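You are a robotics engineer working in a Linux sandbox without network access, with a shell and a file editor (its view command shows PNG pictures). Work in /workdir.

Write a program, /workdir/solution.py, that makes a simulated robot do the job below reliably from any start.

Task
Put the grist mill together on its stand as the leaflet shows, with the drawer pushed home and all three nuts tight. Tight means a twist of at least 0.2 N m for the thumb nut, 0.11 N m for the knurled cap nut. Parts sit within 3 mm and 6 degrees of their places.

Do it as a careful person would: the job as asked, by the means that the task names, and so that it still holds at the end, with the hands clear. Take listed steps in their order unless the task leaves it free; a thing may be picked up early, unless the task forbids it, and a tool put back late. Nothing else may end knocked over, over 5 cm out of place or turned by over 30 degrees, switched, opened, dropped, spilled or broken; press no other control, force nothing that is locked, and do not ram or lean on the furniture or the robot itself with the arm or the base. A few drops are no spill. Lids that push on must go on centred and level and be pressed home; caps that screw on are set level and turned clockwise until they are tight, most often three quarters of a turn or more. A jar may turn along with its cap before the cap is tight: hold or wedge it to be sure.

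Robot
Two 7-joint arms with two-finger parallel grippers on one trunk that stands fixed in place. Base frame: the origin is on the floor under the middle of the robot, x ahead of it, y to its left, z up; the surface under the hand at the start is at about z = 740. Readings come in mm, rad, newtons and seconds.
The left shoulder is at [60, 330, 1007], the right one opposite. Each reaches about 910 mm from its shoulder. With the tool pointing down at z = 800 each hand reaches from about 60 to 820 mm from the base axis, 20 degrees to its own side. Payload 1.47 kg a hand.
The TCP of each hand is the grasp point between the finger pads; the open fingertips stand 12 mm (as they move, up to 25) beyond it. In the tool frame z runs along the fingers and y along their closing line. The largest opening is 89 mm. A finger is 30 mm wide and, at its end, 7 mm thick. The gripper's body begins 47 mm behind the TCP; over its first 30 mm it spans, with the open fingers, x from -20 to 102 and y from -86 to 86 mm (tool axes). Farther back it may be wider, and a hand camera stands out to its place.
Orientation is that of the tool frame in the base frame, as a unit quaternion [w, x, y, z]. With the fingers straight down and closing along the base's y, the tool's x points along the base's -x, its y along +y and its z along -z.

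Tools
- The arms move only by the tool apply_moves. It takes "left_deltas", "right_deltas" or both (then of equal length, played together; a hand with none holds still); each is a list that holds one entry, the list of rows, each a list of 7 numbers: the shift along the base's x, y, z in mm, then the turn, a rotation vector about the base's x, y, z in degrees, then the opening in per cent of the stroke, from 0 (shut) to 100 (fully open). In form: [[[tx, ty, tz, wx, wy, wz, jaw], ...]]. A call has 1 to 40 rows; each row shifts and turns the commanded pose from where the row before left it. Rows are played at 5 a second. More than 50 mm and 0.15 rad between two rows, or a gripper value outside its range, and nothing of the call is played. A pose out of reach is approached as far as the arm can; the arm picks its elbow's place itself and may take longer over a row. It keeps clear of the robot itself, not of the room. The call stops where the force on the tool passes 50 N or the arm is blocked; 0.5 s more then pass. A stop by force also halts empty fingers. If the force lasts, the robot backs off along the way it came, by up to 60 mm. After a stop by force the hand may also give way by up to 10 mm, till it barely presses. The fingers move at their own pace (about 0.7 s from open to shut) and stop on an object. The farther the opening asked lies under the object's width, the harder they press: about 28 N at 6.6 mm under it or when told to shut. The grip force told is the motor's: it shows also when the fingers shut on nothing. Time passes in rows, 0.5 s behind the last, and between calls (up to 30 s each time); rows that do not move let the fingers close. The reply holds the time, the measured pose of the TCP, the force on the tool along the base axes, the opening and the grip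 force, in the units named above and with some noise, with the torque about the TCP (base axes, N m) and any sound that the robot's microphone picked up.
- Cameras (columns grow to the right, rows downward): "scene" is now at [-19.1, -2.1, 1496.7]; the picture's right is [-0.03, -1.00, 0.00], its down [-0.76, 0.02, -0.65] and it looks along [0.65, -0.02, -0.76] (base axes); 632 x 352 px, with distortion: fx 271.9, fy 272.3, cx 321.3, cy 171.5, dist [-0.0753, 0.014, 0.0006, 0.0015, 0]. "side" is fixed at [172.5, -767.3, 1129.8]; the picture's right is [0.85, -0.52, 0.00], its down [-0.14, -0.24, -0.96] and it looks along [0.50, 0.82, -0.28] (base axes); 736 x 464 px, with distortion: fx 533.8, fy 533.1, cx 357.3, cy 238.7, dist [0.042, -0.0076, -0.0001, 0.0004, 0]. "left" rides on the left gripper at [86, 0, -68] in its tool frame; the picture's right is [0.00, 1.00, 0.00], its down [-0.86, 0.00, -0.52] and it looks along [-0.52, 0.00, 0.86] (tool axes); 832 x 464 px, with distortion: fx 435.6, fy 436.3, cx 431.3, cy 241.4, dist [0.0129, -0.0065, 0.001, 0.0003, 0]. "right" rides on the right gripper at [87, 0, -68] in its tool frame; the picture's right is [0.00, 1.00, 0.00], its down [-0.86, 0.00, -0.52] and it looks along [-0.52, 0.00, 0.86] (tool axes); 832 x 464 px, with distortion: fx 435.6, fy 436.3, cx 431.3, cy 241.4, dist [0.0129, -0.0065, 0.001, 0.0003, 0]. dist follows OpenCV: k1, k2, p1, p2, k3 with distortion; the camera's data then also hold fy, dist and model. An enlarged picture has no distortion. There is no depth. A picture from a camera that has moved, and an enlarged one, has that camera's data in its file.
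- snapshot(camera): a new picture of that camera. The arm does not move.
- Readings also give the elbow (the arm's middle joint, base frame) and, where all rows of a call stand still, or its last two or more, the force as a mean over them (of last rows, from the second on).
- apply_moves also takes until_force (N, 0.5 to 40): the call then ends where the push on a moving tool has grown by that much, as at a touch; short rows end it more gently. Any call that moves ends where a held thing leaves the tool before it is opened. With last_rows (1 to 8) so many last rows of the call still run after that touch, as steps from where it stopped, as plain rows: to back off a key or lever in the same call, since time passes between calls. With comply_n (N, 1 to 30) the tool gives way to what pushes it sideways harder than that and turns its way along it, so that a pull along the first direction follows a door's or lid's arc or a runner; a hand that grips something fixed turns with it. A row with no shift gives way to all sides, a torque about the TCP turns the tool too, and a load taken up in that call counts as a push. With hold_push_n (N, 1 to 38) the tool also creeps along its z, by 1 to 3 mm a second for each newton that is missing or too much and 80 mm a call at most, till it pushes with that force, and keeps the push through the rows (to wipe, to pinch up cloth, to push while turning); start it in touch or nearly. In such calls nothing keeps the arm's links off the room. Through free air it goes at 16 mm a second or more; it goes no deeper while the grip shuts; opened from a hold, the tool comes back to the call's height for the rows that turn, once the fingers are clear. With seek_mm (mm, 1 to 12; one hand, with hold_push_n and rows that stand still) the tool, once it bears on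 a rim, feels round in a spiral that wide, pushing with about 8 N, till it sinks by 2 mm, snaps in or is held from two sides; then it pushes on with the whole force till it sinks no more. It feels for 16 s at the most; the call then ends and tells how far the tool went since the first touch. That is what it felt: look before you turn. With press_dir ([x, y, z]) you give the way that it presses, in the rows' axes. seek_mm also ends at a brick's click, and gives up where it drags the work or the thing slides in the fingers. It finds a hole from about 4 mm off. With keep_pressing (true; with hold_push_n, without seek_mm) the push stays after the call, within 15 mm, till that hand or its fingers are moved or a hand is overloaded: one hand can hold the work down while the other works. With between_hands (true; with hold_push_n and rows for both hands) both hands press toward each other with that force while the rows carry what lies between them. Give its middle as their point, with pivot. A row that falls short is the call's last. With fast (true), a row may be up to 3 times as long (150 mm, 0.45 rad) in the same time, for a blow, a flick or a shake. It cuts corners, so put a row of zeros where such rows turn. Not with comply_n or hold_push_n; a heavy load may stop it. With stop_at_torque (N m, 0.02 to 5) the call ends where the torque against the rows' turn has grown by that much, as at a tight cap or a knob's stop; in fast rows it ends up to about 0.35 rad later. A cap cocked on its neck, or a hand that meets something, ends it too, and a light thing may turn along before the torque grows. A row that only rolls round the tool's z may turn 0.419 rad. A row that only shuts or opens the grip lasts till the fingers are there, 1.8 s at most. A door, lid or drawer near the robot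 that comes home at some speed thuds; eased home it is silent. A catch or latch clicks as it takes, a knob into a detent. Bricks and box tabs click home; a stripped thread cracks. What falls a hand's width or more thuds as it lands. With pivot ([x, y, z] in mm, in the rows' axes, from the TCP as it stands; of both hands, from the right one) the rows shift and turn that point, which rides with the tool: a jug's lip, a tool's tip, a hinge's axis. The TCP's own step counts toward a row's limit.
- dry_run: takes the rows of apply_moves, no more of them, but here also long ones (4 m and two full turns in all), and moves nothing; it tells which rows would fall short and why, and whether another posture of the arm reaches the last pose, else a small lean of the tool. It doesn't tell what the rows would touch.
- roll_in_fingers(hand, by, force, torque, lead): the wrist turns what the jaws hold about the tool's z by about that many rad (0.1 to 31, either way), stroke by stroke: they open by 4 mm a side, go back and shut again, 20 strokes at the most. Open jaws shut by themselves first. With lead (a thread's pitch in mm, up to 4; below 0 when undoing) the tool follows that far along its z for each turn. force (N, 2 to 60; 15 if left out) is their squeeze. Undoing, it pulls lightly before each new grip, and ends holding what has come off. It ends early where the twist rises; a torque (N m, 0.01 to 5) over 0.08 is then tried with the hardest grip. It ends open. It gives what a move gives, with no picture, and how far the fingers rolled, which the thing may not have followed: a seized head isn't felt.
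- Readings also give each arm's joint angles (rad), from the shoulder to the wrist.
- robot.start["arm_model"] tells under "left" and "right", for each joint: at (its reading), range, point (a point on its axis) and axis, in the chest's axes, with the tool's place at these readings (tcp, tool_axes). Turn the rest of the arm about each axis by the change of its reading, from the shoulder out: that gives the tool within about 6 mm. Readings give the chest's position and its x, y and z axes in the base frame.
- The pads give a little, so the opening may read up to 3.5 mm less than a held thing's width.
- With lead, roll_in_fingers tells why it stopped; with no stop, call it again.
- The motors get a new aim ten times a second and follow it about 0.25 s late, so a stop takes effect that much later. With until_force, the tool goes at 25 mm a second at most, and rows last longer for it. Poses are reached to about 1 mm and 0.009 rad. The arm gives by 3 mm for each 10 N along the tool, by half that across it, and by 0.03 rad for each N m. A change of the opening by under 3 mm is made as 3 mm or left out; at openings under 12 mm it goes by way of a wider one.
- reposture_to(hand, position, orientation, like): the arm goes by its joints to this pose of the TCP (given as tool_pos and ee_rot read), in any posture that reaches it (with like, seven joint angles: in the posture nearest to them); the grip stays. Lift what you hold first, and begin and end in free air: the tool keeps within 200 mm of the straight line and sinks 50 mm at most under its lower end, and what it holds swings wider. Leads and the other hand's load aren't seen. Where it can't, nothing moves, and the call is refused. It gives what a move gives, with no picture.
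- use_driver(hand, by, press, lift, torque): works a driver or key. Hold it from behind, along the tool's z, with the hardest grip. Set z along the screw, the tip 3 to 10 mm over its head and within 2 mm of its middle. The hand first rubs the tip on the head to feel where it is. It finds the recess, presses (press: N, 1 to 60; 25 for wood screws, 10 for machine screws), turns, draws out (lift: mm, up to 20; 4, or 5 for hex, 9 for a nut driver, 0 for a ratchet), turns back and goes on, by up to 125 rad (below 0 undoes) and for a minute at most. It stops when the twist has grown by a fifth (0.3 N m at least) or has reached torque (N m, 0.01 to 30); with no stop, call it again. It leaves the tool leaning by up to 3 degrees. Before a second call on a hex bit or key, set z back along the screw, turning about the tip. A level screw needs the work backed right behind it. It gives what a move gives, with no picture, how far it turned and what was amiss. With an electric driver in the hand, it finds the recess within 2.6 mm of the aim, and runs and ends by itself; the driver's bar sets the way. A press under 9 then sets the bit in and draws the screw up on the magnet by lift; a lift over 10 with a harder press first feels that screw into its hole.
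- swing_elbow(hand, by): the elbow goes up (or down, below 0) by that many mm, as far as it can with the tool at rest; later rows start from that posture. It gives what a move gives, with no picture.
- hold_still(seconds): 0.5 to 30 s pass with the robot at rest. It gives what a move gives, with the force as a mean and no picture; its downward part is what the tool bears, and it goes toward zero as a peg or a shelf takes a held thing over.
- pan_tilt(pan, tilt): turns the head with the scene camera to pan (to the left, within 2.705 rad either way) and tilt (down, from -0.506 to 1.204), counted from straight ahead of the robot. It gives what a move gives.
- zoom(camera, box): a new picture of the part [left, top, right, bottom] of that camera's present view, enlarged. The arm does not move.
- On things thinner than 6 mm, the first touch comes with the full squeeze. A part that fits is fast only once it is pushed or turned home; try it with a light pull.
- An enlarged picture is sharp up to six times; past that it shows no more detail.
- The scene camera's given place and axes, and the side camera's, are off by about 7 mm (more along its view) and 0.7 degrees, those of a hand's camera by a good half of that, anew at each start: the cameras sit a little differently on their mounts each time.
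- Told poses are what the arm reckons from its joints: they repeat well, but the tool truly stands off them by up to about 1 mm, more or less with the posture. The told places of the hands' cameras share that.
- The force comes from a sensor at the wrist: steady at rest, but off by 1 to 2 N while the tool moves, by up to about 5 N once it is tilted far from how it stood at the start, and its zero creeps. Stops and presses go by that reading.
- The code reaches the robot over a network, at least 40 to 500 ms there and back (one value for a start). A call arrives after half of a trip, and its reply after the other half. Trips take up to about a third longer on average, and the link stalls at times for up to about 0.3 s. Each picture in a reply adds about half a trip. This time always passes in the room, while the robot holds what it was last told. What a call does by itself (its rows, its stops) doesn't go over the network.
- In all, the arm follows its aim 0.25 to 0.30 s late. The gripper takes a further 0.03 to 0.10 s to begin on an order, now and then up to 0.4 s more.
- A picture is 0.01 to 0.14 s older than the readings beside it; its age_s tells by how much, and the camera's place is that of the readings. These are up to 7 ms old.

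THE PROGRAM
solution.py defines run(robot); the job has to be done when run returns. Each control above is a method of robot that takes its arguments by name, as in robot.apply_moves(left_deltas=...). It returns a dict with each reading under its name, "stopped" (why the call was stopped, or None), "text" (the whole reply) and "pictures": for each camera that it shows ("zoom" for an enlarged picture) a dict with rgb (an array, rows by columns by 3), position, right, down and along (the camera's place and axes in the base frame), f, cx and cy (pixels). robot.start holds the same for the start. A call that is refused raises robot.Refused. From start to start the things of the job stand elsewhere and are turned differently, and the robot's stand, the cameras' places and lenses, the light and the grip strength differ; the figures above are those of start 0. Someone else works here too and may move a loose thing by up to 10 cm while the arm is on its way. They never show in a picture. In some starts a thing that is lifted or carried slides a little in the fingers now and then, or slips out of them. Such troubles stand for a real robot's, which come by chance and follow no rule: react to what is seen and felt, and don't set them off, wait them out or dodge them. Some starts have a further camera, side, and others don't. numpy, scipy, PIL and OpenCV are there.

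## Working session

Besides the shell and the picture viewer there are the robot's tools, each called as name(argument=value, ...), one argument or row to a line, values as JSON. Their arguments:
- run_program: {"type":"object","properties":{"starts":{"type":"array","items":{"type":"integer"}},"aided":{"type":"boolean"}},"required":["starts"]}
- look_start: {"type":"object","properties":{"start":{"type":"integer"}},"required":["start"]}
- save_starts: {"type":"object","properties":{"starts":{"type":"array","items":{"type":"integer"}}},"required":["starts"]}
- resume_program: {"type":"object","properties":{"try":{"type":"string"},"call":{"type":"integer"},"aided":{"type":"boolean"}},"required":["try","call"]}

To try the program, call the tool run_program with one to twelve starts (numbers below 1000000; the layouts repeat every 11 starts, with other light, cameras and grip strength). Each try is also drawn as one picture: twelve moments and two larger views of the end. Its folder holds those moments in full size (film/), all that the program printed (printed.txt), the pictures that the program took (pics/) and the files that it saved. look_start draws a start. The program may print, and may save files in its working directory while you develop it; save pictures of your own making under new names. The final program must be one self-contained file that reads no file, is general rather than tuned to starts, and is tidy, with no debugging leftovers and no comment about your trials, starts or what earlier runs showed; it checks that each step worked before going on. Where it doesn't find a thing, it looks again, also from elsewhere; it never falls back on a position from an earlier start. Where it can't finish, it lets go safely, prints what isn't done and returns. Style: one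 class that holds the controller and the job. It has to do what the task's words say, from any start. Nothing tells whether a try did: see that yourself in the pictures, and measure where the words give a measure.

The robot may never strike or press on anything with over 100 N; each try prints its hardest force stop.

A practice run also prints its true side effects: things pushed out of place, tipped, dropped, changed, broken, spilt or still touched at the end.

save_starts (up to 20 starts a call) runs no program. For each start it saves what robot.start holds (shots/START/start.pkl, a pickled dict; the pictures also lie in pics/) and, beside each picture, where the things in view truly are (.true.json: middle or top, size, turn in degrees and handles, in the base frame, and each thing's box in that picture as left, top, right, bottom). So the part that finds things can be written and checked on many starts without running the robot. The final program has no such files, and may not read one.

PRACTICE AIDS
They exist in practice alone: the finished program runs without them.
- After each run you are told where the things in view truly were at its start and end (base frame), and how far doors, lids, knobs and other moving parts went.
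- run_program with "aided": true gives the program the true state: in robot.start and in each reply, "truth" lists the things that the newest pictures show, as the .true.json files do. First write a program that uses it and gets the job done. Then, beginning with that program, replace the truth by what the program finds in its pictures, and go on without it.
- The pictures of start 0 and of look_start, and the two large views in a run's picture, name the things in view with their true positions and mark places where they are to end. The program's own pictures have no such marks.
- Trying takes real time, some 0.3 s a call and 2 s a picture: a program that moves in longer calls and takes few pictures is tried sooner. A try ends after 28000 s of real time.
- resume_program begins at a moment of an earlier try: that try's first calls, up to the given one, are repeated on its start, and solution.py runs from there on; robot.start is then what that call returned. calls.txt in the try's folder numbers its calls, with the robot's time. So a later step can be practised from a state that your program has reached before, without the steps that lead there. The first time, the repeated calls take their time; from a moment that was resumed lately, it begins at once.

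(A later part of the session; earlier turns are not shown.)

```bash
cd /workdir; for f in wrap.py state.py state.sh ctx.sh lib.py dry.py exp8.py ed.py build.sh; do echo "#### $f"; cat dev/$f; done
```

```text
#### wrap.py


import pickle, time, os, traceback
np.set_printoptions(precision=2, suppress=True, linewidth=200)
def fmt(T): return '%s r%s' % (T[:3, 3].round(1), rotation_between(np.eye(4), T).round(1))
KINDS = dict(drawer=DRAWER, sieve=SIEVE, bush=BUSH, spindle=SPINDLE, cone=CONE, worm=WORM, housing=HOUSING, ring=RING, hopper=HOPPER, sleeve=SLEEVE, bar=BAR, cap=CAP, nut=NUT, crank=CRANK, rack=RACK)
def name_of(kind): return next(n for n, k in KINDS.items() if k is kind)
LOG = open('log.txt', 'a', buffering=1)
def log(*a): LOG.write(' '.join(map(str, a)) + '\n')
real_print = print
def print(*a): log('PRINT', *a); real_print('#%d' % Dev.me.n, *a)
real_refine = refine
def refine(view, model, pose, spread, *a, **k):
    r = real_refine(view, model, pose, spread, *a, **k)
    if Dev.me.loud:
        log('    fit %s %.2f d %s' % ('stand' if model is STAND else name_of(model), r.score, fmt(shift(*(r.pose - pose)[:3, 3]) @ spin(rotation_between(pose, r.pose)))))
        Dev.me.fits.append(('stand' if model is STAND else name_of(model), r.pose, r.score))
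    return r


class Packer(pickle.Pickler):
    def persistent_id(self, obj):
        if isinstance(obj, Record):
            for n, k in KINDS.items():
                if k is obj: return ('k', n)
            for i, s in enumerate(LEAFLET):
                if s is obj: return ('s', i)
class Unpacker(pickle.Unpickler):
    def persistent_load(self, pid): return KINDS[pid[1]] if pid[0] == 'k' else LEAFLET[pid[1]]


class Dev(Mill):
    n = 0
    tag = 'start'
    truth = []
    loud = False
    meta = None
    skip = 0

    def __init__(self, robot):
        Dev.me = self; self.fits = []
        Mill.__init__(self, robot)

    def call(self, control, **a):
        try:
            r = Mill.call(self, control, **a)
        except self.robot.Refused as e:
            log('REFUSED', control, e); raise
        self.n += 1
        h = a.get('hand') or a.get('camera') or ('left' if 'left_deltas' in a else 'right')
        if control in ('snapshot', 'zoom'):
            self.last_picture = list(r['pictures'].values())[0]
            if 'truth' in r: self.truth = r['truth']
        elif control not in ('hold_still', 'dry_run', 'pan_tilt'):
            rows = a.get(h + '_deltas', [[]])[0]
            opts = ','.join('%s=%s' % (k[:7], v) for k, v in a.items() if 'deltas' not in k and k not in ('hand', 'position', 'orientation', 'like'))
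            log('#%d t%.0f %s %s%s %s -> %s w%.1f F%s j7 %.2f %s' % (self.n, r['time_s'], control[:5], h[0], np.sum(rows, 0)[:6].round(1) if rows else '', opts, self.tool(h)[:3, 3].round(1), r[h + '_gripper_width'], r[h + '_ft_force'], r[h + '_joint angles'][6], (r['stopped'] or '').replace('the force on the tool changed by as much as was asked; the commanded pose now lies on the row\'s line, as far along as the tool got', 'TOUCH')))
        if control not in ('snapshot', 'zoom', 'dry_run'):
            extra = [l for l in r['text'].split('\n') if not l.startswith(('left_', 'right_', 'time_s', 'chest', 'head', 'stopped', 'stops so far', 'truth')) and 'joints allow' not in l and l.strip()]
            if extra: log('     TEXT', extra)
        return r

    def flush(self):
        if self.meta:
            with open('%04d.pkl' % self.meta['n'], 'wb') as f: Packer(f).dump(self.meta)
        self.meta = None

    def look(self, hand, *a, **k):
        self.flush()
        view = Mill.look(self, hand, *a, **k)
        self.fits = []
        self.meta = dict({k: v for k, v in self.last_picture.items() if k != 'rgb'}, n=self.n, tag=self.tag, hand=hand, tool=view.tool, camera=view.camera, w=self.opening(hand), mount=self.mounts[hand], stand=self.stand, truth=self.truth,
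                         held=self.held[hand] and Record(**vars(self.held[hand])), fits=self.fits, loose=[Record(**vars(p)) for p in self.loose], fitted={n: Record(**vars(p)) for n, p in self.fitted.items()}, rack=self.rack)
        log('#%d look %s' % (self.n, hand))
        load = self.held[hand]
        for t in self.truth if load else ():
            c = extent(load.kind, view.tool @ load.in_hand)[0]
            if name_of(load.kind) in t['name'] and np.linalg.norm(c - t['centre']) < 40: log('    TRUTH held', t['name'], np.array(t['centre']) - c, 'yaw', t['yaw'], 'tilt', t['tilt'])
        return view

    def quiet(name):
        def method(self, *a, **k):
            was, self.loud = self.loud, False; t = time.process_time()
            try: return getattr(Mill, name)(self, *a, **k)
            finally:
                self.loud = was
                log('== %s %.0fs cpu; stand %s;' % (name, time.process_time() - t, fmt(self.stand)), ', '.join('%s %s %.2f' % (name_of(p.kind), fmt(p.pose), getattr(p, 'score', 0)) for p in self.loose))
        return method
    survey, calibrate, find_stand = quiet('survey'), quiet('calibrate'), quiet('find_stand')

    def fetch(self, planner):
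        plan = Mill.fetch(self, planner)
        log('== fetched %s %s lean %d cost %.1f' % (name_of(plan.part.kind), plan.hand, plan.lean, plan.cost))
        return plan

    def actions(self):
        self.names = [name for name, _ in Mill.actions(self)]
        return Mill.actions(self)[self.skip:]

    def persist(self, name, action):
        self.tag, self.loud, self.skip = name, True, self.names.index(name)
        log('==== %s (call %d)' % (name, self.n))
        self.checkpoint()
        return Mill.persist(self, name, action)

    def checkpoint(self):
        state = {k: v for k, v in vars(self).items() if k not in ('robot', 'last_picture', 'readings', 'truth', 'meta', 'fits')}
        with open('state_%04d.pk' % self.n, 'wb') as f: Packer(f).dump(state)


def restore(robot, cls=Dev):
    import base64, io
    m = cls.__new__(cls); m.__dict__.update(Unpacker(io.BytesIO(base64.b64decode(STATE))).load()); m.robot = robot; m.readings = robot.start
    Dev.me = m; m.fits = []
    m.find_stand = m.calibrate = lambda: None
    def once(): del m.survey
    m.survey = once
    return m


def run(robot):
    m = restore(robot) if 'STATE' in globals() else Dev(robot)
    try: m.assemble()
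    except Exception: log(traceback.format_exc()); raise
    finally: m.flush()
    real_print('calls', m.n, 'cpu %.0f' % time.process_time())
#### state.py


STATE = b'gASV+hwAAAAAAAB9lCiMBGFybXOUfZQojARsZWZ0lIwFdHlwZXOUjA9TaW1wbGVOYW1lc3BhY2WUk5QpUpR9lCiMAmF0lIwWbnVtcHkuX2NvcmUubXVsdGlhcnJheZSMDF9yZWNvbnN0cnVjdJSTlIwFbnVtcHmUjAduZGFycmF5lJOUSwCFlEMBYpSHlFKUKEsBSweFlGgNjAVkdHlwZZSTlIwCZjiUiYiHlFKUKEsDjAE8lE5OTkr/////Sv////9LAHSUYolDOE60q5Dyk+8/kzoBTYQN37+UTbnCu1zWv+ZciqvK/gBAhPBo44i1xL9yio7k8p/3P7HEA8qmnAPAlHSUYowFcmFuZ2WUaAxoD0sAhZRoEYeUUpQoSwFLB0sChpRoGYlDcJCIKZFEbwjAkIgpkURvCEDfFcH/VjIAwCeDo+TVeQBAkIgpkURvCMCQiCmRRG8IQOWzPA/uzqq/L26jAbxFCUCQiCmRRG8IwJCIKZFEbwhAZeQs7GmH+r9fe2ZJgNoIQJCIKZFEbwjAkIgpkURvCECUdJRijAR0b29slGgMaA9LAIWUaBGHlFKUKEsBSwRLBIaUaBmJQ4BySZaX/P/vv/ZAuP2sGBq/u9GQvtZ9XT80MzMzM3N2QDp7MNUSVRq/pPs0uv//7z9k+wOsimFAv2ZmZmZmpmNAo9i0DqF9Xb9AY803DWNAv+CnKVf8/++/ZmZmZmb8kEAAAAAAAAAAAAAAAAAAAAAAAAAAAAAAAAAAAAAAAADwP5R0lGKMBnBvaW50c5RoDGgPSwCFlGgRh5RSlChLAUsHSwOGlGgZiUOozczMzMwMTkAzMzMzM6N0QAAAAAAAeI9AzczMzMwMTkAzMzMzM6N0QAAAAAAAeI9AZ2ZmZmZmLsAzMzMzM8N7QM3MzMzMyJNAzczMzMzMN0AzMzMzMxt6QM3MzMzMJJRANDMzMzPDckBmZmZmZrZpQM3MzMzM1pRANDMzMzPDckBmZmZmZrZpQM3MzMzM1pRAAAAAAABwdkCZmZmZmaljQJqZmZmZU5NAlHSUYowEYXhlc5RoDGgPSwCFlGgRh5RSlChLAUsHSwOGlGgZiUOoAAAAAAAAAAAAAAAAAAAAAAAAAAAAAPC/WLsPQaCy6j9bWAa7RqThPwAAAAAAAAAA4AUOukp00D8gRglS9ubYv7mpPXeVTuy/q9y95YW94z86eokabKnoPwiqbWvscMS/zZNX7ISS6L+HCqvOz0jkP/qHI8lpp7c/N+vhoABf5D+7xsDyo63oPzp9uGv/70Y/9SUc6bt9Xb/ehkjzS2JAP2mnKVf8/+8/lHSUYnVijAVyaWdodJRoBilSlH2UKGgJaAxoD0sAhZRoEYeUUpQoSwFLB4WUaBmJQzihEAGHUCXyP0DBxYoaTOC/HQOy17s/3L9h/Z/DfDkAQEOQgxJm2sq/9dvXgXNG+T+/DpwzojQDwJR0lGJoHmgMaA9LAIWUaBGHlFKUKEsBSwdLAoaUaBmJQ3CQiCmRRG8IwJCIKZFEbwhA3xXB/1YyAMAng6Pk1XkAQJCIKZFEbwjAkIgpkURvCEDlszwP7s6qvy9uowG8RQlAkIgpkURvCMCQiCmRRG8IQGXkLOxph/q/X3tmSYDaCECQiCmRRG8IwJCIKZFEbwhAlHSUYmglaAxoD0sAhZRoEYeUUpQoSwFLBEsEhpRoGYlDgMxIkSb//++/wDe/Bb8omL4Ur8jhvX1NP2dmZmZmTnZAIueZBb8omD4slTNU///vP6GbQKzhNko/AAAAAAAgZMAUr8jhvX1Nv6GbQKzhNko/+N3Eev7/778AAAAAAHqRQAAAAAAAAAAAAAAAAAAAAAAAAAAAAAAAAAAAAAAAAPA/lHSUYmgsaAxoD0sAhZRoEYeUUpQoSwFLB0sDhpRoGYlDqM3MzMzMDE5AzczMzMycdMAAAAAAAHiPQM3MzMzMDE5AzczMzMycdMAAAAAAAHiPQDQzMzMzM9O/MzMzMzOzfMAzMzMzM7uTQAAAAAAAwEJAMzMzMzPzesAAAAAAABiUQJqZmZmZyXJAAAAAAACQasDNzMzMzFSVQJqZmZmZyXJAAAAAAACQasDNzMzMzFSVQM3MzMzMTHZANDMzMzMjZMAzMzMzM9GTQJR0lGJoM2gMaA9LAIWUaBGHlFKUKEsBSwdLA4aUaBmJQ6gAAAAAAAAAAAAAAAAAAAAAAAAAAAAA8D+OwUJtbv/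sv0r15iilENs/AAAAAAAAAAA6zl/vumTKv7IRXuZqRty/ys7552bw6z/mJdR7ACzlv1trHkbjDOc/Zeq5Xcupyj+Kbdx4BJ3nP4eZ+hkXmOU/cNFDmW6vhD8absh+0Zjlv6gG5vfqnOc/AAAAAAAAAAAVr8jhvX1NP6KbQKzhNko/+t3Eev7/77+UdJRidWJ1jAZsZW5zZXOUfZQojAVyaWdodJRoBilSlH2UKIwEc2l6ZZRoDGgPSwCFlGgRh5RSlChLAUsChZRoFowCaTiUiYiHlFKUKEsDaBpOTk5K/////0r/////SwB0lGKJQxBAAwAAAAAAANABAAAAAAAAlHSUYowBZpRHQHs5mZmZmZqMBmNlbnRyZZRoDGgPSwCFlGgRh5RSlChLAUsChZRoGYlDEM3MzMzM9HpAzczMzMwsbkCUdJRidWKMBGxlZnSUaAYpUpR9lChoYGgMaA9LAIWUaBGHlFKUKEsBSwKFlGhniUMQQAMAAAAAAADQAQAAAAAAAJR0lGJoa0dAezmZmZmZmmhsaAxoD0sAhZRoEYeUUpQoSwFLAoWUaBmJQxDNzMzMzPR6QM3MzMzMLG5AlHSUYnVidYwGbW91bnRzlH2UKGgDaAxoD0sAhZRoEYeUUpQoSwFLBEsEhpRoGYlDgIeqUpvz/+8/HJ28aj3nVr8DFhSW2bppP4XrUbgehQHAxrSk83DZVj93ukzO/P/vP+1udF10MVE/XI/C9ShcA8AXZhmU6r1pv3mOVGkOH1G/FGxHgPT/7z+uR+F6FK4iQAAAAAAAAAAAAAAAAAAAAAAAAAAAAAAAAAAAAAAAAPA/lHSUYmg6aAxoD0sAhZRoEYeUUpQoSwFLBEsEhpRoGYlDgLrii5fu/+8/oDWd/K1eaD8wzE0x7s5mv7gehetRuJ4/9oKfwvg9aL90ZKAP1v/vP9RE0Imm5HY/SOF6FK5H9T8EWuu+rvFmP2DhaGb223a/4YJ3Hdf/7z/hehSuR+EMwAAAAAAAAAAAAAAAAAAAAAAAAAAAAAAAAAAAAAAAAPA/lHSUYnWMB29mZnNldHOUfZQoaANoDGgPSwCFlGgRh5RSlChLAUsDhZRoGYlDGI/C9Shcj9K/exSuR+F6xD97FK5H4Xr8P5R0lGJoOmgMaA9LAIWUaBGHlFKUKEsBSwOFlGgZiUMYj8L1KFyP0j97FK5H4XrEvylcj8L1KMy/lHSUYnWMBGFpbXOUfZQojARsZWZ0lGgMaA9LAIWUaBGHlFKUKEsBSwRLBIaUaBaMAmY4lImIh5RSlChLA2gaTk5OSv////9K/////0sAdJRiiUOAQsVwbjAb7j9SfCNbRMdlPxjEOpSFsNU/9Shcj8IBeUDTIRUaGQJVPwDISgbr/++/CyTabe+McT9dj8L1KJx0QLAdwyOnsNU/YtKn9MJ2bb+oo53YIxvuv+tRuB6FB5FAAAAAAAAAAAAAAAAAAAAAAAAAAAAAAAAAAAAAAAAA8D+UdJRijAVyaWdodJRoDGgPSwCFlGgRh5RSlChLAUsESwSGlGiniUOAH6bKdCGNYD+O+wk58//vv9IPB4LBUWe/gmQ2aeamg0Ad+eF3SYPvv/fnDJX1fVi/hfR/0r4/xr/qFAa5Xfo/wMkDDD6SP8Y/0VhBk1/XaT/fgzc4Q4Pvv3FWe2P0bI5AAAAAAAAAAAAAAAAAAAAAAAAAAAAAAAAAAAAAAAAA8D+UdJRidYwEamF3c5R9lChoA0sSaDpHQEHzMzMzMzN1jARoZWxklH2UKGgDTmg6TnWMBXN0YW5klGgMaA9LAIWUaBGHlFKUKEsBSwRLBIaUaBmJQ4AAAAAAAADwPwAAAAAAAAAAAAAAAAAAAABSuB6F66ODQAAAAAAAAAAAAAAAAAAA8D8AAAAAAAAAAClcj8L16D3AAAAAAAAAAAAAAAAAAAAAAAAAAAAAAPA/AAAAAADwiEAAAAAAAAAAAAAAAAAAAAAAAAAAAAAAAAAAAAAAAADwP5R0lGKMCGZpeHR1cmVzlF2UKGgGKVKUfZQojARwb3NllGgMaA9LAIWUaBGHlFKUKEsBSwRLBIaUaBmJQ4D/7v7kBG25P5b0Vcd+1+8/AAAAAAAAAAAlos26HNaFQJb0Vcd+1++//+7+5ARtuT8AAAAAAAAAAG8DMDnmnXLAAAAAAAAAAAAAAAAAAAAAAAAAAAAAAPA/AAAAAABAh0AAAAAAAAAAAAAAAAAAAAAAAAAAAAAAAAAAAAAAAADwP5R0lGKMBXJhZGlplE6MBGhhbGaUaAxoD0sAhZRoEYeUUpQoSwFLA4WUaBmJQxgAAAAAAIBWQAAAAAAAwEtAAAAAAAAAEECUdJRidWJoBilSlH2UKGjBaAxoD0sAhZRoEYeUUpQoSwFLBEs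EhpRoGYlDgP/u/uQEbbk/lvRVx37X7z8AAAAAAAAAAOm0v3m24IZAlvRVx37X77//7v7kBG25PwAAAAAAAAAAOILvaaeMdcAAAAAAAAAAAAAAAAAAAAAAAAAAAAAA8D8AAAAAAJyHQAAAAAAAAAAAAAAAAAAAAAAAAAAAAAAAAAAAAAAAAPA/lHSUYmjIaAxoD0sAhZRoEYeUUpQoSwFLAksChpRoGYlDIAAAAAAAACxAAAAAAAAALEAAAAAAAAAAAAAAAAAAAAAAlHSUYmjJaAxoD0sAhZRoEYeUUpQoSwFLA4WUaBmJQxgAAAAAAAAsQAAAAAAAACxAAAAAAAAAHkCUdJRidWJoBilSlH2UKGjBaAxoD0sAhZRoEYeUUpQoSwFLBEsEhpRoGYlDgP/u/uQEbbk/lvRVx37X7z8AAAAAAAAAAIj0FO1q24RAlvRVx37X77//7v7kBG25PwAAAAAAAAAAfuIGssNMcMAAAAAAAAAAAAAAAAAAAAAAAAAAAAAA8D8AAAAAAICHQAAAAAAAAAAAAAAAAAAAAAAAAAAAAAAAAAAAAAAAAPA/lHSUYmjITmjJaAxoD0sAhZRoEYeUUpQoSwFLA4WUaBmJQxgAAAAAAAAIQAAAAAAAADNAAAAAAAAAEECUdJRidWJoBilSlH2UKGjBaAxoD0sAhZRoEYeUUpQoSwFLBEsEhpRoGYlDgP/u/uQEbbk/lvRVx37X7z8AAAAAAAAAAN5xUXn7GoVAlvRVx37X77//7v7kBG25PwAAAAAAAAAAtlAsgW9GdcAAAAAAAAAAAAAAAAAAAAAAAAAAAAAA8D8AAAAAAICHQAAAAAAAAAAAAAAAAAAAAAAAAAAAAAAAAAAAAAAAAPA/lHSUYmjITmjJaAxoD0sAhZRoEYeUUpQoSwFLA4WUaBmJQxgAAAAAAAAIQAAAAAAAADNAAAAAAAAAEECUdJRidWJljAVsb29zZZRdlCh9lCiMBGtpbmSUSw6MBHBvc2WUaAxoD0sAhZRoEYeUUpQoSwFLBEsEhpRoGYlDgAAAAAAAAPA/AAAAAAAAAAAAAAAAAAAAADMzMzMz235AAAAAAAAAAAAAAAAAAADwPwAAAAAAAAAAAAAAAAAwbMAAAAAAAAAAAAAAAAAAAAAAAAAAAAAA8D8AAAAAACCHQAAAAAAAAAAAAAAAAAAAAAAAAAAAAAAAAAAAAAAAAPA/lHSUYnV9lChqAwEAAEsNagQBAABoDGgPSwCFlGgRh5RSlChLAUsESwSGlGgZiUOAg/Ef1avcyD/0J+IQ/GPvvwAAAAAAAAAAzczMzMwUdkD0J+IQ/GPvP4PxH9Wr3Mg/AAAAAAAAAAAAAAAAAGBQQAAAAAAAAAAAAAAAAAAAAAAAAAAAAADwPwAAAAAAIIdAAAAAAAAAAAAAAAAAAAAAAAAAAAAAAAAAAAAAAAAA8D+UdJRidWWMBmZpdHRlZJR9lCiMBmRyYXdlcpR9lChqAwEAAEsBagQBAABoDGgPSwCFlGgRh5RSlChLAUsESwSGlGgZiUOAAAAAAAAA8D8AAAAAAAAAAAAAAAAAAAAAUrgeheuDg0AAAAAAAAAAAAAAAAAAAPA/AAAAAAAAAAApXI/C9eg9wAAAAAAAAAAAAAAAAAAAAAAAAAAAAADwPwAAAAAAUIdAAAAAAAAAAAAAAAAAAAAAAAAAAAAAAAAAAAAAAAAA8D+UdJRidYwKc2lldmUgcmluZ5R9lChqAwEAAEsCagQBAABoDGgPSwCFlGgRh5RSlChLAUsESwSGlGgZiUOAAAAAAAAA8D8AAAAAAAAAAAAAAAAAAAAAUrgeheujg0AAAAAAAAAAAAAAAAAAAPA/AAAAAAAAAAApXI/C9eg9wAAAAAAAAAAAAAAAAAAAAAAAAAAAAADwPwAAAAAA8IhAAAAAAAAAAAAAAAAAAAAAAAAAAAAAAAAAAAAAAAAA8D+UdJRidYwKbG93ZXIgYnVzaJR9lChqAwEAAEsDagQBAABoDGgPSwCFlGgRh5RSlChLAUsESwSGlGgZiUOAAAAAAAAA8D8AAAAAAAAAAAAAAAAAAAAAUrgeheujg0AAAAAAAAAAAAAAAAAAAPA/AAAAAAAAAAApXI/C9eg9wAAAAAAAAAAAAAAAAAAAAAAAAAAAAADwPwAAAAAA8IhAAAAAAAAAAAAAAAAAAAAAAAAAAAAAAAAAAAAAAAAA8D+UdJRidYwHc3BpbmRsZZR9lChqAwEAAEsEagQBAABoDGgPSwCFlGgRh5RSlChLAUsESwSGlGgZiUOAAAAAAAAA8D8AAAAAAAAAAAAAAAAAAAAAUrgeheujg0AAAAAAAAAAAAAAAAAAAPA/AAAAAAAAAAApXI/C9eg9wAAAAAAAAAAAAAAAAAA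AAAAAAAAAAADwPwAAAAAA+IhAAAAAAAAAAAAAAAAAAAAAAAAAAAAAAAAAAAAAAAAA8D+UdJRidYwJY29uZSBidXJylH2UKGoDAQAASwVqBAEAAGgMaA9LAIWUaBGHlFKUKEsBSwRLBIaUaBmJQ4AAAAAAAADwPwAAAAAAAAAAAAAAAAAAAABSuB6F66ODQAAAAAAAAAAAAAAAAAAA8D8AAAAAAAAAAClcj8L16D3AAAAAAAAAAAAAAAAAAAAAAAAAAAAAAPA/AAAAAACQiUAAAAAAAAAAAAAAAAAAAAAAAAAAAAAAAAAAAAAAAADwP5R0lGJ1jAlmZWVkIHdvcm2UfZQoagMBAABLBmoEAQAAaAxoD0sAhZRoEYeUUpQoSwFLBEsEhpRoGYlDgAAAAAAAAPA/AAAAAAAAAAAAAAAAAAAAAFK4HoXro4NAAAAAAAAAAAAAAAAAAADwPwAAAAAAAAAAKVyPwvXoPcAAAAAAAAAAAAAAAAAAAAAAAAAAAAAA8D8AAAAAAECKQAAAAAAAAAAAAAAAAAAAAAAAAAAAAAAAAAAAAAAAAPA/lHSUYnWMDGJ1cnIgaG91c2luZ5R9lChqAwEAAEsHagQBAABoDGgPSwCFlGgRh5RSlChLAUsESwSGlGgZiUOAB1wUMyamkTwAAAAAAADwvwAAAAAAAAAAUrgeheujg0AAAAAAAADwPwdcFDMmppE8AAAAAAAAAAApXI/C9eg9wAAAAAAAAAAAAAAAAAAAAAAAAAAAAADwPwAAAAAA8IhAAAAAAAAAAAAAAAAAAAAAAAAAAAAAAAAAAAAAAAAA8D+UdJRidYwJcmluZyBidXJylH2UKGoDAQAASwhqBAEAAGgMaA9LAIWUaBGHlFKUKEsBSwRLBIaUaBmJQ4AHXBQzJqaRPAAAAAAAAPC/AAAAAAAAAABSuB6F66ODQAAAAAAAAPA/B1wUMyamkTwAAAAAAAAAAClcj8L16D3AAAAAAAAAAAAAAAAAAAAAAAAAAAAAAPA/AAAAAACoiUAAAAAAAAAAAAAAAAAAAAAAAAAAAAAAAAAAAAAAAADwP5R0lGJ1jAZob3BwZXKUfZQoagMBAABLCWoEAQAAaAxoD0sAhZRoEYeUUpQoSwFLBEsEhpRoGYlDgAAAAAAAAPA/AAAAAAAAAAAAAAAAAAAAAFK4HoXro4NAAAAAAAAAAAAAAAAAAADwPwAAAAAAAAAAKVyPwvXoPcAAAAAAAAAAAAAAAAAAAAAAAAAAAAAA8D8AAAAAABCKQAAAAAAAAAAAAAAAAAAAAAAAAAAAAAAAAAAAAAAAAPA/lHSUYnWMC2xlZnQgc2xlZXZllH2UKGoDAQAASwpqBAEAAGgMaA9LAIWUaBGHlFKUKEsBSwRLBIaUaBmJQ4AAAAAAAADwPwAAAAAAAAAAAAAAAAAAAABSuB6F66ODQAAAAAAAAAAAAAAAAAAA8D8AAAAAAAAAAOxRuB6FC0JAAAAAAAAAAAAAAAAAAAAAAAAAAAAAAPA/AAAAAAAwiUAAAAAAAAAAAAAAAAAAAAAAAAAAAAAAAAAAAAAAAADwP5R0lGJ1jAxyaWdodCBzbGVldmWUfZQoagMBAABLCmoEAQAAaAxoD0sAhZRoEYeUUpQoSwFLBEsEhpRoGYlDgAAAAAAAAPA/AAAAAAAAAAAAAAAAAAAAAFK4HoXro4NAAAAAAAAAAAAAAAAAAADwPwAAAAAAAAAACtejcD36V8AAAAAAAAAAAAAAAAAAAAAAAAAAAAAA8D8AAAAAADCJQAAAAAAAAAAAAAAAAAAAAAAAAAAAAAAAAAAAAAAAAPA/lHSUYnWMCmJyaWRnZSBiYXKUfZQoagMBAABLC2oEAQAAaAxoD0sAhZRoEYeUUpQoSwFLBEsEhpRoGYlDgAdcFDMmppE8AAAAAAAA8L8AAAAAAAAAAFK4HoXro4NAAAAAAAAA8D8HXBQzJqaRPAAAAAAAAAAAKVyPwvXoPcAAAAAAAAAAAAAAAAAAAAAAAAAAAAAA8D8AAAAAANCLQAAAAAAAAAAAAAAAAAAAAAAAAAAAAAAAAAAAAAAAAPA/lHSUYnWMDmxlZnQgdGh1bWIgbnV0lH2UKIwEa2luZJRLDGjBaAxoD0sAhZRoEYeUUpQoSwFLBEsEhpRoGYlDgAAAAAAAAPA/AAAAAAAAAAAAAAAAAAAAAFK4HoXro4NAAAAAAAAAAAAAAAAAAADwPwAAAAAAAAAA7FG4HoULQkAAAAAAAAAAAAAAAAAAAAAAAAAAAAAA8D8AAAAAABCMQAAAAAAAAAAAAAAAAAAAAAAAAAAAAAAAAAAAAAAAAPA/lHSUYnWMD3JpZ2h0IHRodW1iIG51dJR9lChqdgEAAEsMaMFoDGgPSwCFlGgRh5R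SlChLAUsESwSGlGgZiUOAthCGLBkC4D+v1QWqRLXrv0szs/kLtQG+xYMoavKjg0Cv1QWqRLXrP7YQhiwZAuA/oySOoJw3Iz7vVPGm0f1XwCzigEW42Ry+Y+Qd46nkGr4AAAAAAADwP+LhFwAAEIxAAAAAAAAAAAAAAAAAAAAAAAAAAAAAAAAAAAAAAAAA8D+UdJRidYwKdXBwZXIgYnVzaJR9lChqdgEAAEsDaMFoDGgPSwCFlGgRh5RSlChLAUsESwSGlGgZiUOAy48hmuawO7+1URPQ///vvyAXLWU5qT6+u4gXmtWlg0C1URPQ///vP3GOIZrmsDu/15+lXp6HJr5N5mo+evk9wKZ74Cr8gCY+SunfJnGqPr4AAAAAAADwPyoD9P//z4tAAAAAAAAAAAAAAAAAAAAAAAAAAAAAAAAAAAAAAAAA8D+UdJRidXWMAW6UTbgBjAN0YWeUaoUBAAB1Lg=='
#### state.sh
#!/bin/bash
python3 -c "
import base64,sys
print('\n\nSTATE =', repr(base64.b64encode(open('$1','rb').read())))" > /workdir/dev/state.py
#### ctx.sh
#!/bin/bash
# ctx.sh run call before after
awk -v c="$2" -v b="${3:-12}" -v a="${4:-3}" '{ if (match($0,/^#[0-9]+/)) n=substr($0,2,RLENGTH-1)+0; if (n>=c-b && n<=c+a) print }' /workdir/runs/$1/log.txt | grep -v '^#[0-9]* look' | cut -c1-${W:-230}
#### lib.py
import glob, sys, pickle, time, json, os, re
exec(compile(''.join(open(f).read() for f in sorted(glob.glob('/workdir/src/[a-y]_*.py'))), '/tmp/all.py', 'exec'))
open('/tmp/all.py', 'w').write(''.join(open(f).read() for f in sorted(glob.glob('/workdir/src/[a-y]_*.py'))))
from PIL import Image
np.set_printoptions(precision=2, suppress=True, linewidth=200)
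def fmt(T): return '%s rot%s' % (T[:3, 3].round(2), rotation_between(np.eye(4), T).round(2))
class Unpacker(pickle.Unpickler):
    def persistent_load(self, pid): return KINDS[pid[1]] if pid[0] == 'k' else LEAFLET[pid[1]]
def rundir(run): return glob.glob('/workdir/runs/%s' % run.replace('_', '_start') if 'start' not in run else '/workdir/runs/' + run)[0]
@functools.lru_cache(None)
def pic_index(d): return [(f, json.load(open(f))) for f in sorted(glob.glob(d + '/pics/*.json')) if 'true' not in f]
def meta(f): return Unpacker(open(f, 'rb')).load()
def looks(run, a=0, b=9999): return [f for f in sorted(glob.glob(rundir(run) + '/[0-9]*.pkl')) if a <= int(os.path.basename(f)[:4]) <= b]
def load(f, n=None):
    if n is not None: f = '%s/%04d.pkl' % (rundir(f), n)
    p = meta(f)
    if 'rgb' not in p:
        num = lambda g: int(os.path.basename(g).split('_')[0])
        c = [g for g, j in pic_index(os.path.dirname(f)) if abs(j['f'] - p['f']) < .11 and np.abs(np.array(j['position']) - p['position']).max() < .11]
        p['rgb'] = np.array(Image.open(min(c, key=lambda g: abs(num(g) - p['n']))[:-4] + 'png').convert('RGB'))
    elif p['rgb'].ndim < 3: p['rgb'] = cv2.imdecode(p['rgb'], 1)
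    v = view_of(p); v.pic = p; v.name = f.split('/')[-2].replace('start', '') + ':' + f.split('/')[-1][:-4]; v.hand = p.get('hand')
    if 'camera' in p: v.camera = p['camera']; v.tool = p['tool']
    if 'w' in p:
        g = p['w']; v.screens = moved(p['tool'], [block(-16, 16, s * (g / 2 - .5), s * (g / 2 + 14), -50, fingertip(g) + 1) for s in BOTH])
    return v
def around(v, point, r, size=320):
    c = project(v, np.array(point, float)); k = size / 2 / (r * magnification(v, np.array(point, float)))
    im = v.rgb.astype(float); im = (255 * np.clip(im / np.percentile(im, 99), 0, 1) ** 0.7).astype(np.uint8)
    im = cv2.warpAffine(im, np.array([[k, 0, size / 2 - c[0] * k], [0, k, size / 2 - c[1] * k]]), (size, size), flags=cv2.INTER_CUBIC)
    cv2.putText(im, v.name, (4, 14), 0, 0.45, (255, 255, 0), 1); return im
def overlay(v, items, crop=None, size=None, colours=((0,255,0),(255,0,255),(0,200,255))):
    im = v.rgb.astype(float); im = (255 * np.clip(im / np.percentile(im, 99), 0, 1) ** 0.7).astype(np.uint8).copy()
    P = [visible_edges(v, m, pose)[1] for m, pose in items]; A = np.array([[1., 0, 0], [0, 1, 0]])
    if crop:
        px = np.vstack(P) if P else []
        c, r = ((px.max(0) + px.min(0)) / 2, (px.max(0) - px.min(0)).max() / 2 * 1.15 + 20) if len(px) else (np.array(im.shape[1::-1]) / 2, 232)
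        k = crop / 2 / r; A = np.array([[k, 0, crop / 2 - c[0] * k], [0, k, crop / 2 - c[1] * k]]); size = (crop, crop)
    elif size: A = A * size[0] / im.shape[1]
    if size:
        if A[0,0] < .8: im = cv2.GaussianBlur(im, (0,0), .4 / A[0,0])
        im = cv2.warpAffine(im, A, size, flags=cv2.INTER_LINEAR)
    for i, px in enumerate(P):
        for p in px @ A[:, :2].T + A[:, 2]: cv2.circle(im, (int(p[0] * 16), int(p[1] * 16)), 12, colours[i % len(colours)], -1, cv2.LINE_AA, 4)
    im = im.copy(); cv2.putText(im, getattr(v, 'name', ''), (4, 14), 0, 0.45, (255, 255, 0), 1)
    return im
def sheet(ims, cols, out='/workdir/v/a.png'):
    H = max(i.shape[0] for i in ims); W = max(i.shape[1] for i in ims)
    ims = [np.pad(i, ((0, H - i.shape[0]), (0, W - i.shape[1]), (0, 0))) for i in ims]
    while len(ims) % cols: ims.append(ims[0] * 0)
    Image.fromarray(np.vstack([np.hstack(ims[i:i + cols]) for i in range(0, len(ims), cols)])).save(out)
KINDS = dict(drawer=DRAWER, sieve=SIEVE, bush=BUSH, spindle=SPINDLE, cone=CONE, worm=WORM, housing=HOUSING, ring=RING, hopper=HOPPER, sleeve=SLEEVE, bar=BAR, cap=CAP, nut=NUT, crank=CRANK, rack=RACK)
def kind_of(name): return next(k for n, k in KINDS.items() if n in name)
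def name_of(kind): return next(n for n, k in KINDS.items() if k is kind)
#### dry.py
"""Kinematic rehearsal of the whole job on saved layouts (no pictures)."""
import sys; sys.path.insert(0,'/workdir/dev')
from lib import *
class Fake:
    class Refused(Exception): pass
class Dry(Mill):
    def __init__(s, n):
        r=Fake(); r.start=pickle.load(open(f'/workdir/shots/{n}/start.pkl','rb')); s.q=None; Mill.__init__(s,r)
        s.q={h:np.array(r.start[h+'_joint angles']) for h in SIDES}; s.w={h:89. for h in SIDES}
        s.stand,rack,parts=pickle.load(open(f'/workdir/dev/layout{n}.pk','rb'))
        s.rack=Record(kind=RACK,pose=rack); s.fixtures=solids_of([s.rack]); s.loose=[Record(kind=KINDS[k],pose=p) for k,p in parts]
        s.notes=[]; s.grip=None
    def tool(s,h): return Mill.tool(s,h) if s.q is None else forward(s.arms[h],s.q[h])[0][0]
    def joints(s,h): return s.q[h]
    def opening(s,h): return s.w[h]
    def set_jaws(s,h,w): s.jaws[h]=w; s.w[h]=max(w,s.grip.width if s.grip and w==0 and s.gripping else 0)
    gripping=False
    def move(s,h,target,stride=20,**o):
        a=s.aims[h]; way=np.r_[target[:3,3]-a[:3,3],rotation_between(a,target)]
        if o.get('until_force')==15 and stride==5: target=shift(-29)@target
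        for f in (.25,.5,.75,1):
            P=shift(*(a[:3,3]+f*(target[:3,3]-a[:3,3])))@spin(f*way[3:])@shift(*-a[:3,3])@a
            q,ok=solve(s.arms[h],P[None],[s.q[h]]); s.q[h]=q[0]
        if not ok[0] or abs(q[0,6])>3.0: s.notes.append('!!UNREACHED %s j7 %.2f'%(target[:3,3].round(0),q[0,6]))
        s.aims[h]=target
    def reposture(s,h,j,splits=2): s.q[h]=np.array(j); s.aims[h]=s.havens[h]=s.tool(h)
    def call(s,c,**a): return dict(stopped='rose to the torque')
    def inspect(s,h,part,reach=7): return Record(pose=part.pose,score=.9)
    def take_aim(s,h,goal): return goal
    def survey(s,offset=0):
        for h,side in SIDES.items():
            for x,y in SURVEY:
                if not s.face([h],[viewpoint([x+offset,s.stand[1,3]+side*y,TABLE],180,-31,r) for r in (430,390)]): s.notes.append('no view %s %d %d'%(h,x,y))
    def fetch(s,planner):
        plan=s.approach(planner); h,part=plan.hand,plan.part
        s.move(h,part.pose@plan.pose); s.w[h]=plan.grip.width; s.jaws[h]=0
        s.loose=[o for o in s.loose if o is not part]; s.held[h]=Record(kind=part.kind,in_hand=inverse(plan.pose),grip=plan.grip); s.rise(h,HOVER)
        s.notes.append('%s%s %d c%.0f'%(name_of(part.kind),'@'+h[0],plan.lean,plan.cost)); return plan
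    def put_down(s,h,spots=None): s.notes[-1]+='(aside)'; Mill.put_down(s,h,spots)
    def find_crank(s,h):
        c=s.fitted['crank']
        if not s.face([h],[viewpoint(c.pose[:3,3],180+more,-31,230) for more in (0,30,-30)]): s.notes.append('!!no crank view')
        if getattr(s,'turned',0): c.pose=upright(*c.pose[:3,3],-30)
        return c
    def tighten_cap(s,step): Mill.tighten_cap(s,step); s.tight=1; s.turned=0
    def take_stance(s,r,width,alone=True):
        if hasattr(r,'hover'): s.notes.append('[%s c%.1f tilt %.1f]'%(r.hand[0],r.cost,np.degrees(np.arccos(min(1,-r.tool[2,2]))))); s.turned=getattr(s,'tight',0)
        return Mill.take_stance(s,r,width,alone)
if __name__=='__main__':
  for n in map(int,sys.argv[1:]):
    m=Dry(n); t=time.time(); m.survey()
    for name,action in m.actions():
        try: action()
        except Trouble as e: m.notes.append('!!%s: %s'%(name,e)); break
    print(n,'%.0fs'%(time.time()-t),', '.join(m.notes),flush=True)
#### exp8.py


def run(robot):
    """Drop parts on purpose, to collect pictures of how they come to lie."""
    m = Dev(robot)
    rng = np.random.default_rng(int(abs(robot.start['left_tool_pos'][0] * 1000 + robot.start['right_tool_pos'][2] * 7)))
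    m.find_stand(); m.calibrate(); m.survey(); m.checkpoint()
    todo = list(m.loose); rng.shuffle(todo)
    todo = sorted(todo, key=lambda p: rng.random() + 0.3 * (p.kind in (NUT, BUSH, SLEEVE) if False else name_of(p.kind) in ('nut', 'bush', 'sleeve')))[:11]
    for part in todo:
        name = name_of(part.kind); m.tag = 'pick ' + name
        try:
            plan = m.fetch(lambda: m.plan(m.room(m.parts(part)), part, part.pose, HOVER))
            hand = plan.hand; load = m.held[hand]
            room = m.room(m.parts()); middle = extent(part.kind, np.eye(4))[0]
            points = np.vstack([hand_points(89, round(load.grip.width)), np.insert(skin(moved(load.in_hand, load.kind.solids), 8), 3, 1, 1)])
            mode = rng.choice(['free', 'part', 'stand', 'turn'], p=[.25, .17, .13, .45]); tools = []
            for _ in range(60):
                xy = np.array([rng.uniform(420, 640), m.stand[1, 3] + SIDES[hand] * rng.uniform(-60, 340)])
                if mode == 'part': xy = extent((o := m.loose[rng.integers(len(m.loose))]).kind, o.pose)[0][:2] + rng.normal(0, 15, 2)
                if mode == 'stand': xy = m.stand[:2, 3] + rng.uniform(-50, 30, 2)
                h = rng.uniform(50, 200) if mode != 'turn' else rng.uniform(60, 110)
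                R = hand_down(rng.uniform(0, 360), rng.uniform(-20, 10) if mode != 'turn' else rng.uniform(-115, -70))
                if mode == 'turn': R = R @ turn(rng.choice([0, 0, 60, -60]))
                tools.append(shift(*xy, TABLE + h + (90 if mode == 'stand' else 0)) @ R @ shift(*-carry(load.in_hand, middle)))
            stance = m.best_stance([hand], room, np.array(tools), points, 0)
            if np.isinf(stance.cost): log('NO DROP PLACE', mode); m.put_down(hand); continue
            m.travel(hand, stance.joints)
            at = carry(m.load_pose(hand), middle); m.held[hand] = None; m.jaws[hand] = min(89, load.grip.width + 30)
            m.play(hand, [[*rng.normal(0, 6, 2), 0, 0, 0, 0]] * 3)
            m.call('hold_still', seconds=2)
        except Trouble as t:
            log('TROUBLE', name, t)
            if 'slipped' not in str(t):
                try:
                    for h in SIDES:
                        m.back_off(h)
                        if m.held[h]: m.put_down(h)
                except Trouble as t: log('STUCK', t); break
                continue
            mode = 'slip'; hand = min(SIDES, key=m.opening); at = m.tool(hand)[:3, 3]
        try:
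            m.loose.append(blob := Record(kind=HOPPER, pose=upright(at[0], at[1], TABLE + 30)))
            m.set_jaws(hand, 89); m.tag = 'wide ' + name
            m.look_down(hand, min(at[0], 750), at[1])
            seen = [t for t in m.truth if name in t['name'] and ('cap' in t['name']) == (name == 'cap') and ('burr' in t['name'] or name != 'ring')
                    and not any(np.linalg.norm(extent(p.kind, p.pose)[0] - t['centre']) < 8 for p in m.loose if p.kind is part.kind)]
            t = min(seen, key=lambda t: np.hypot(*(np.array(t['centre']) - at)[:2]), default=None)
            log('DROP', name, mode, at.round(), t)
            point = np.array(t['centre']) if t else np.array([at[0], at[1], TABLE + 10])
            blob.pose = upright(point[0], point[1], point[2] - 20); blob.kind = HOPPER if extent(part.kind, np.eye(4))[1] > 35 else CONE
            m.tag = 'close ' + name
            m.look_round(point + rng.normal(0, 4, 3), extent(part.kind, np.eye(4))[1] + (30 if t else 70))
        except Trouble as t: log('TROUBLE2', t)
    m.tag = 'last'
    for hand, side in SIDES.items():
        m.set_jaws(hand, 89)
        for x, y in SURVEY: m.look_down(hand, x, m.stand[1, 3] + side * y)
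    m.flush()
#### ed.py
def sub(f, a, b):
    f='/workdir/'+f; s=open(f).read(); assert s.count(a)==1, (f,s.count(a),a); open(f,'w').write(s.replace(a,b))
def between(f, a, b, new):
    """replace from marker a up to (not including) marker b"""
    f='/workdir/'+f; s=open(f).read(); assert s.count(a)==1, (f,s.count(a),a); i=s.index(a); j=s.index(b,i+1) if b else len(s); open(f,'w').write(s[:i]+new+s[j:])
#### build.sh
#!/bin/bash
cd /workdir; cat src/[a-y]_*.py "$@" > ${OUT:-solution.py}
```

View /workdir/start0/pics/000_scene.png

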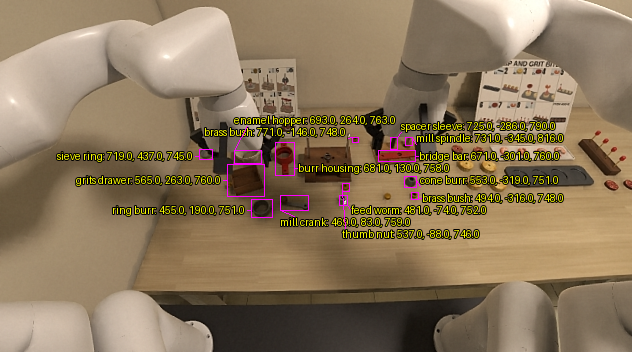

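```bash
cd /workdir; ls runs | tail -40 | tr '\n' ' '; echo; for r in runs/019_*; do echo $r $(grep -c 'no clear way' $r/log.txt) $(grep -c REFUSED $r/log.txt); done; grep -h REFUSED runs/019_*/log.txt | sed 's/[0-9.-]\+/N/g' | sort | uniq -c | sort -rn | head; ls runs/019_start35 | head -30 | tr '\n' ' '
```

```text
011_start0 012_start0 013_start0 014_start0 015_start0 016_start11 016_start12 016_start13 016_start14 016_start15 016_start16 016_start17 016_start18 016_start19 016_start20 016_start21 017_start0 017_start5 018_start23 018_start24 018_start25 018_start26 018_start27 018_start28 018_start29 018_start30 018_start31 018_start32 018_start33 018_start34 019_start35 019_start36 019_start37 019_start38 019_start39 019_start40 019_start41 019_start42 019_start43 019_start44 
runs/019_start35 2 5
runs/019_start36 2 6
runs/019_start37 4 11
runs/019_start38 3 4
runs/019_start39 4 5
runs/019_start40 3 3
runs/019_start41 11 2
runs/019_start42 4 12
runs/019_start43 7 2
runs/019_start44 3 5
     55 REFUSED reposture_to it found no way there; nothing moved
0004.pkl 0008.pkl 0011.pkl 0014.pkl 0017.pkl 0020.pkl 0023.pkl 0027.pkl 0032.pkl 0035.pkl 0038.pkl 0041.pkl 0044.pkl 0047.pkl 0051.pkl 0056.pkl 0059.pkl 0062.pkl 0065.pkl 0068.pkl 0073.pkl 0076.pkl 0079.pkl 0082.pkl 0085.pkl 0090.pkl 0095.pkl 0106.pkl 0111.pkl 0120.pkl 
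```

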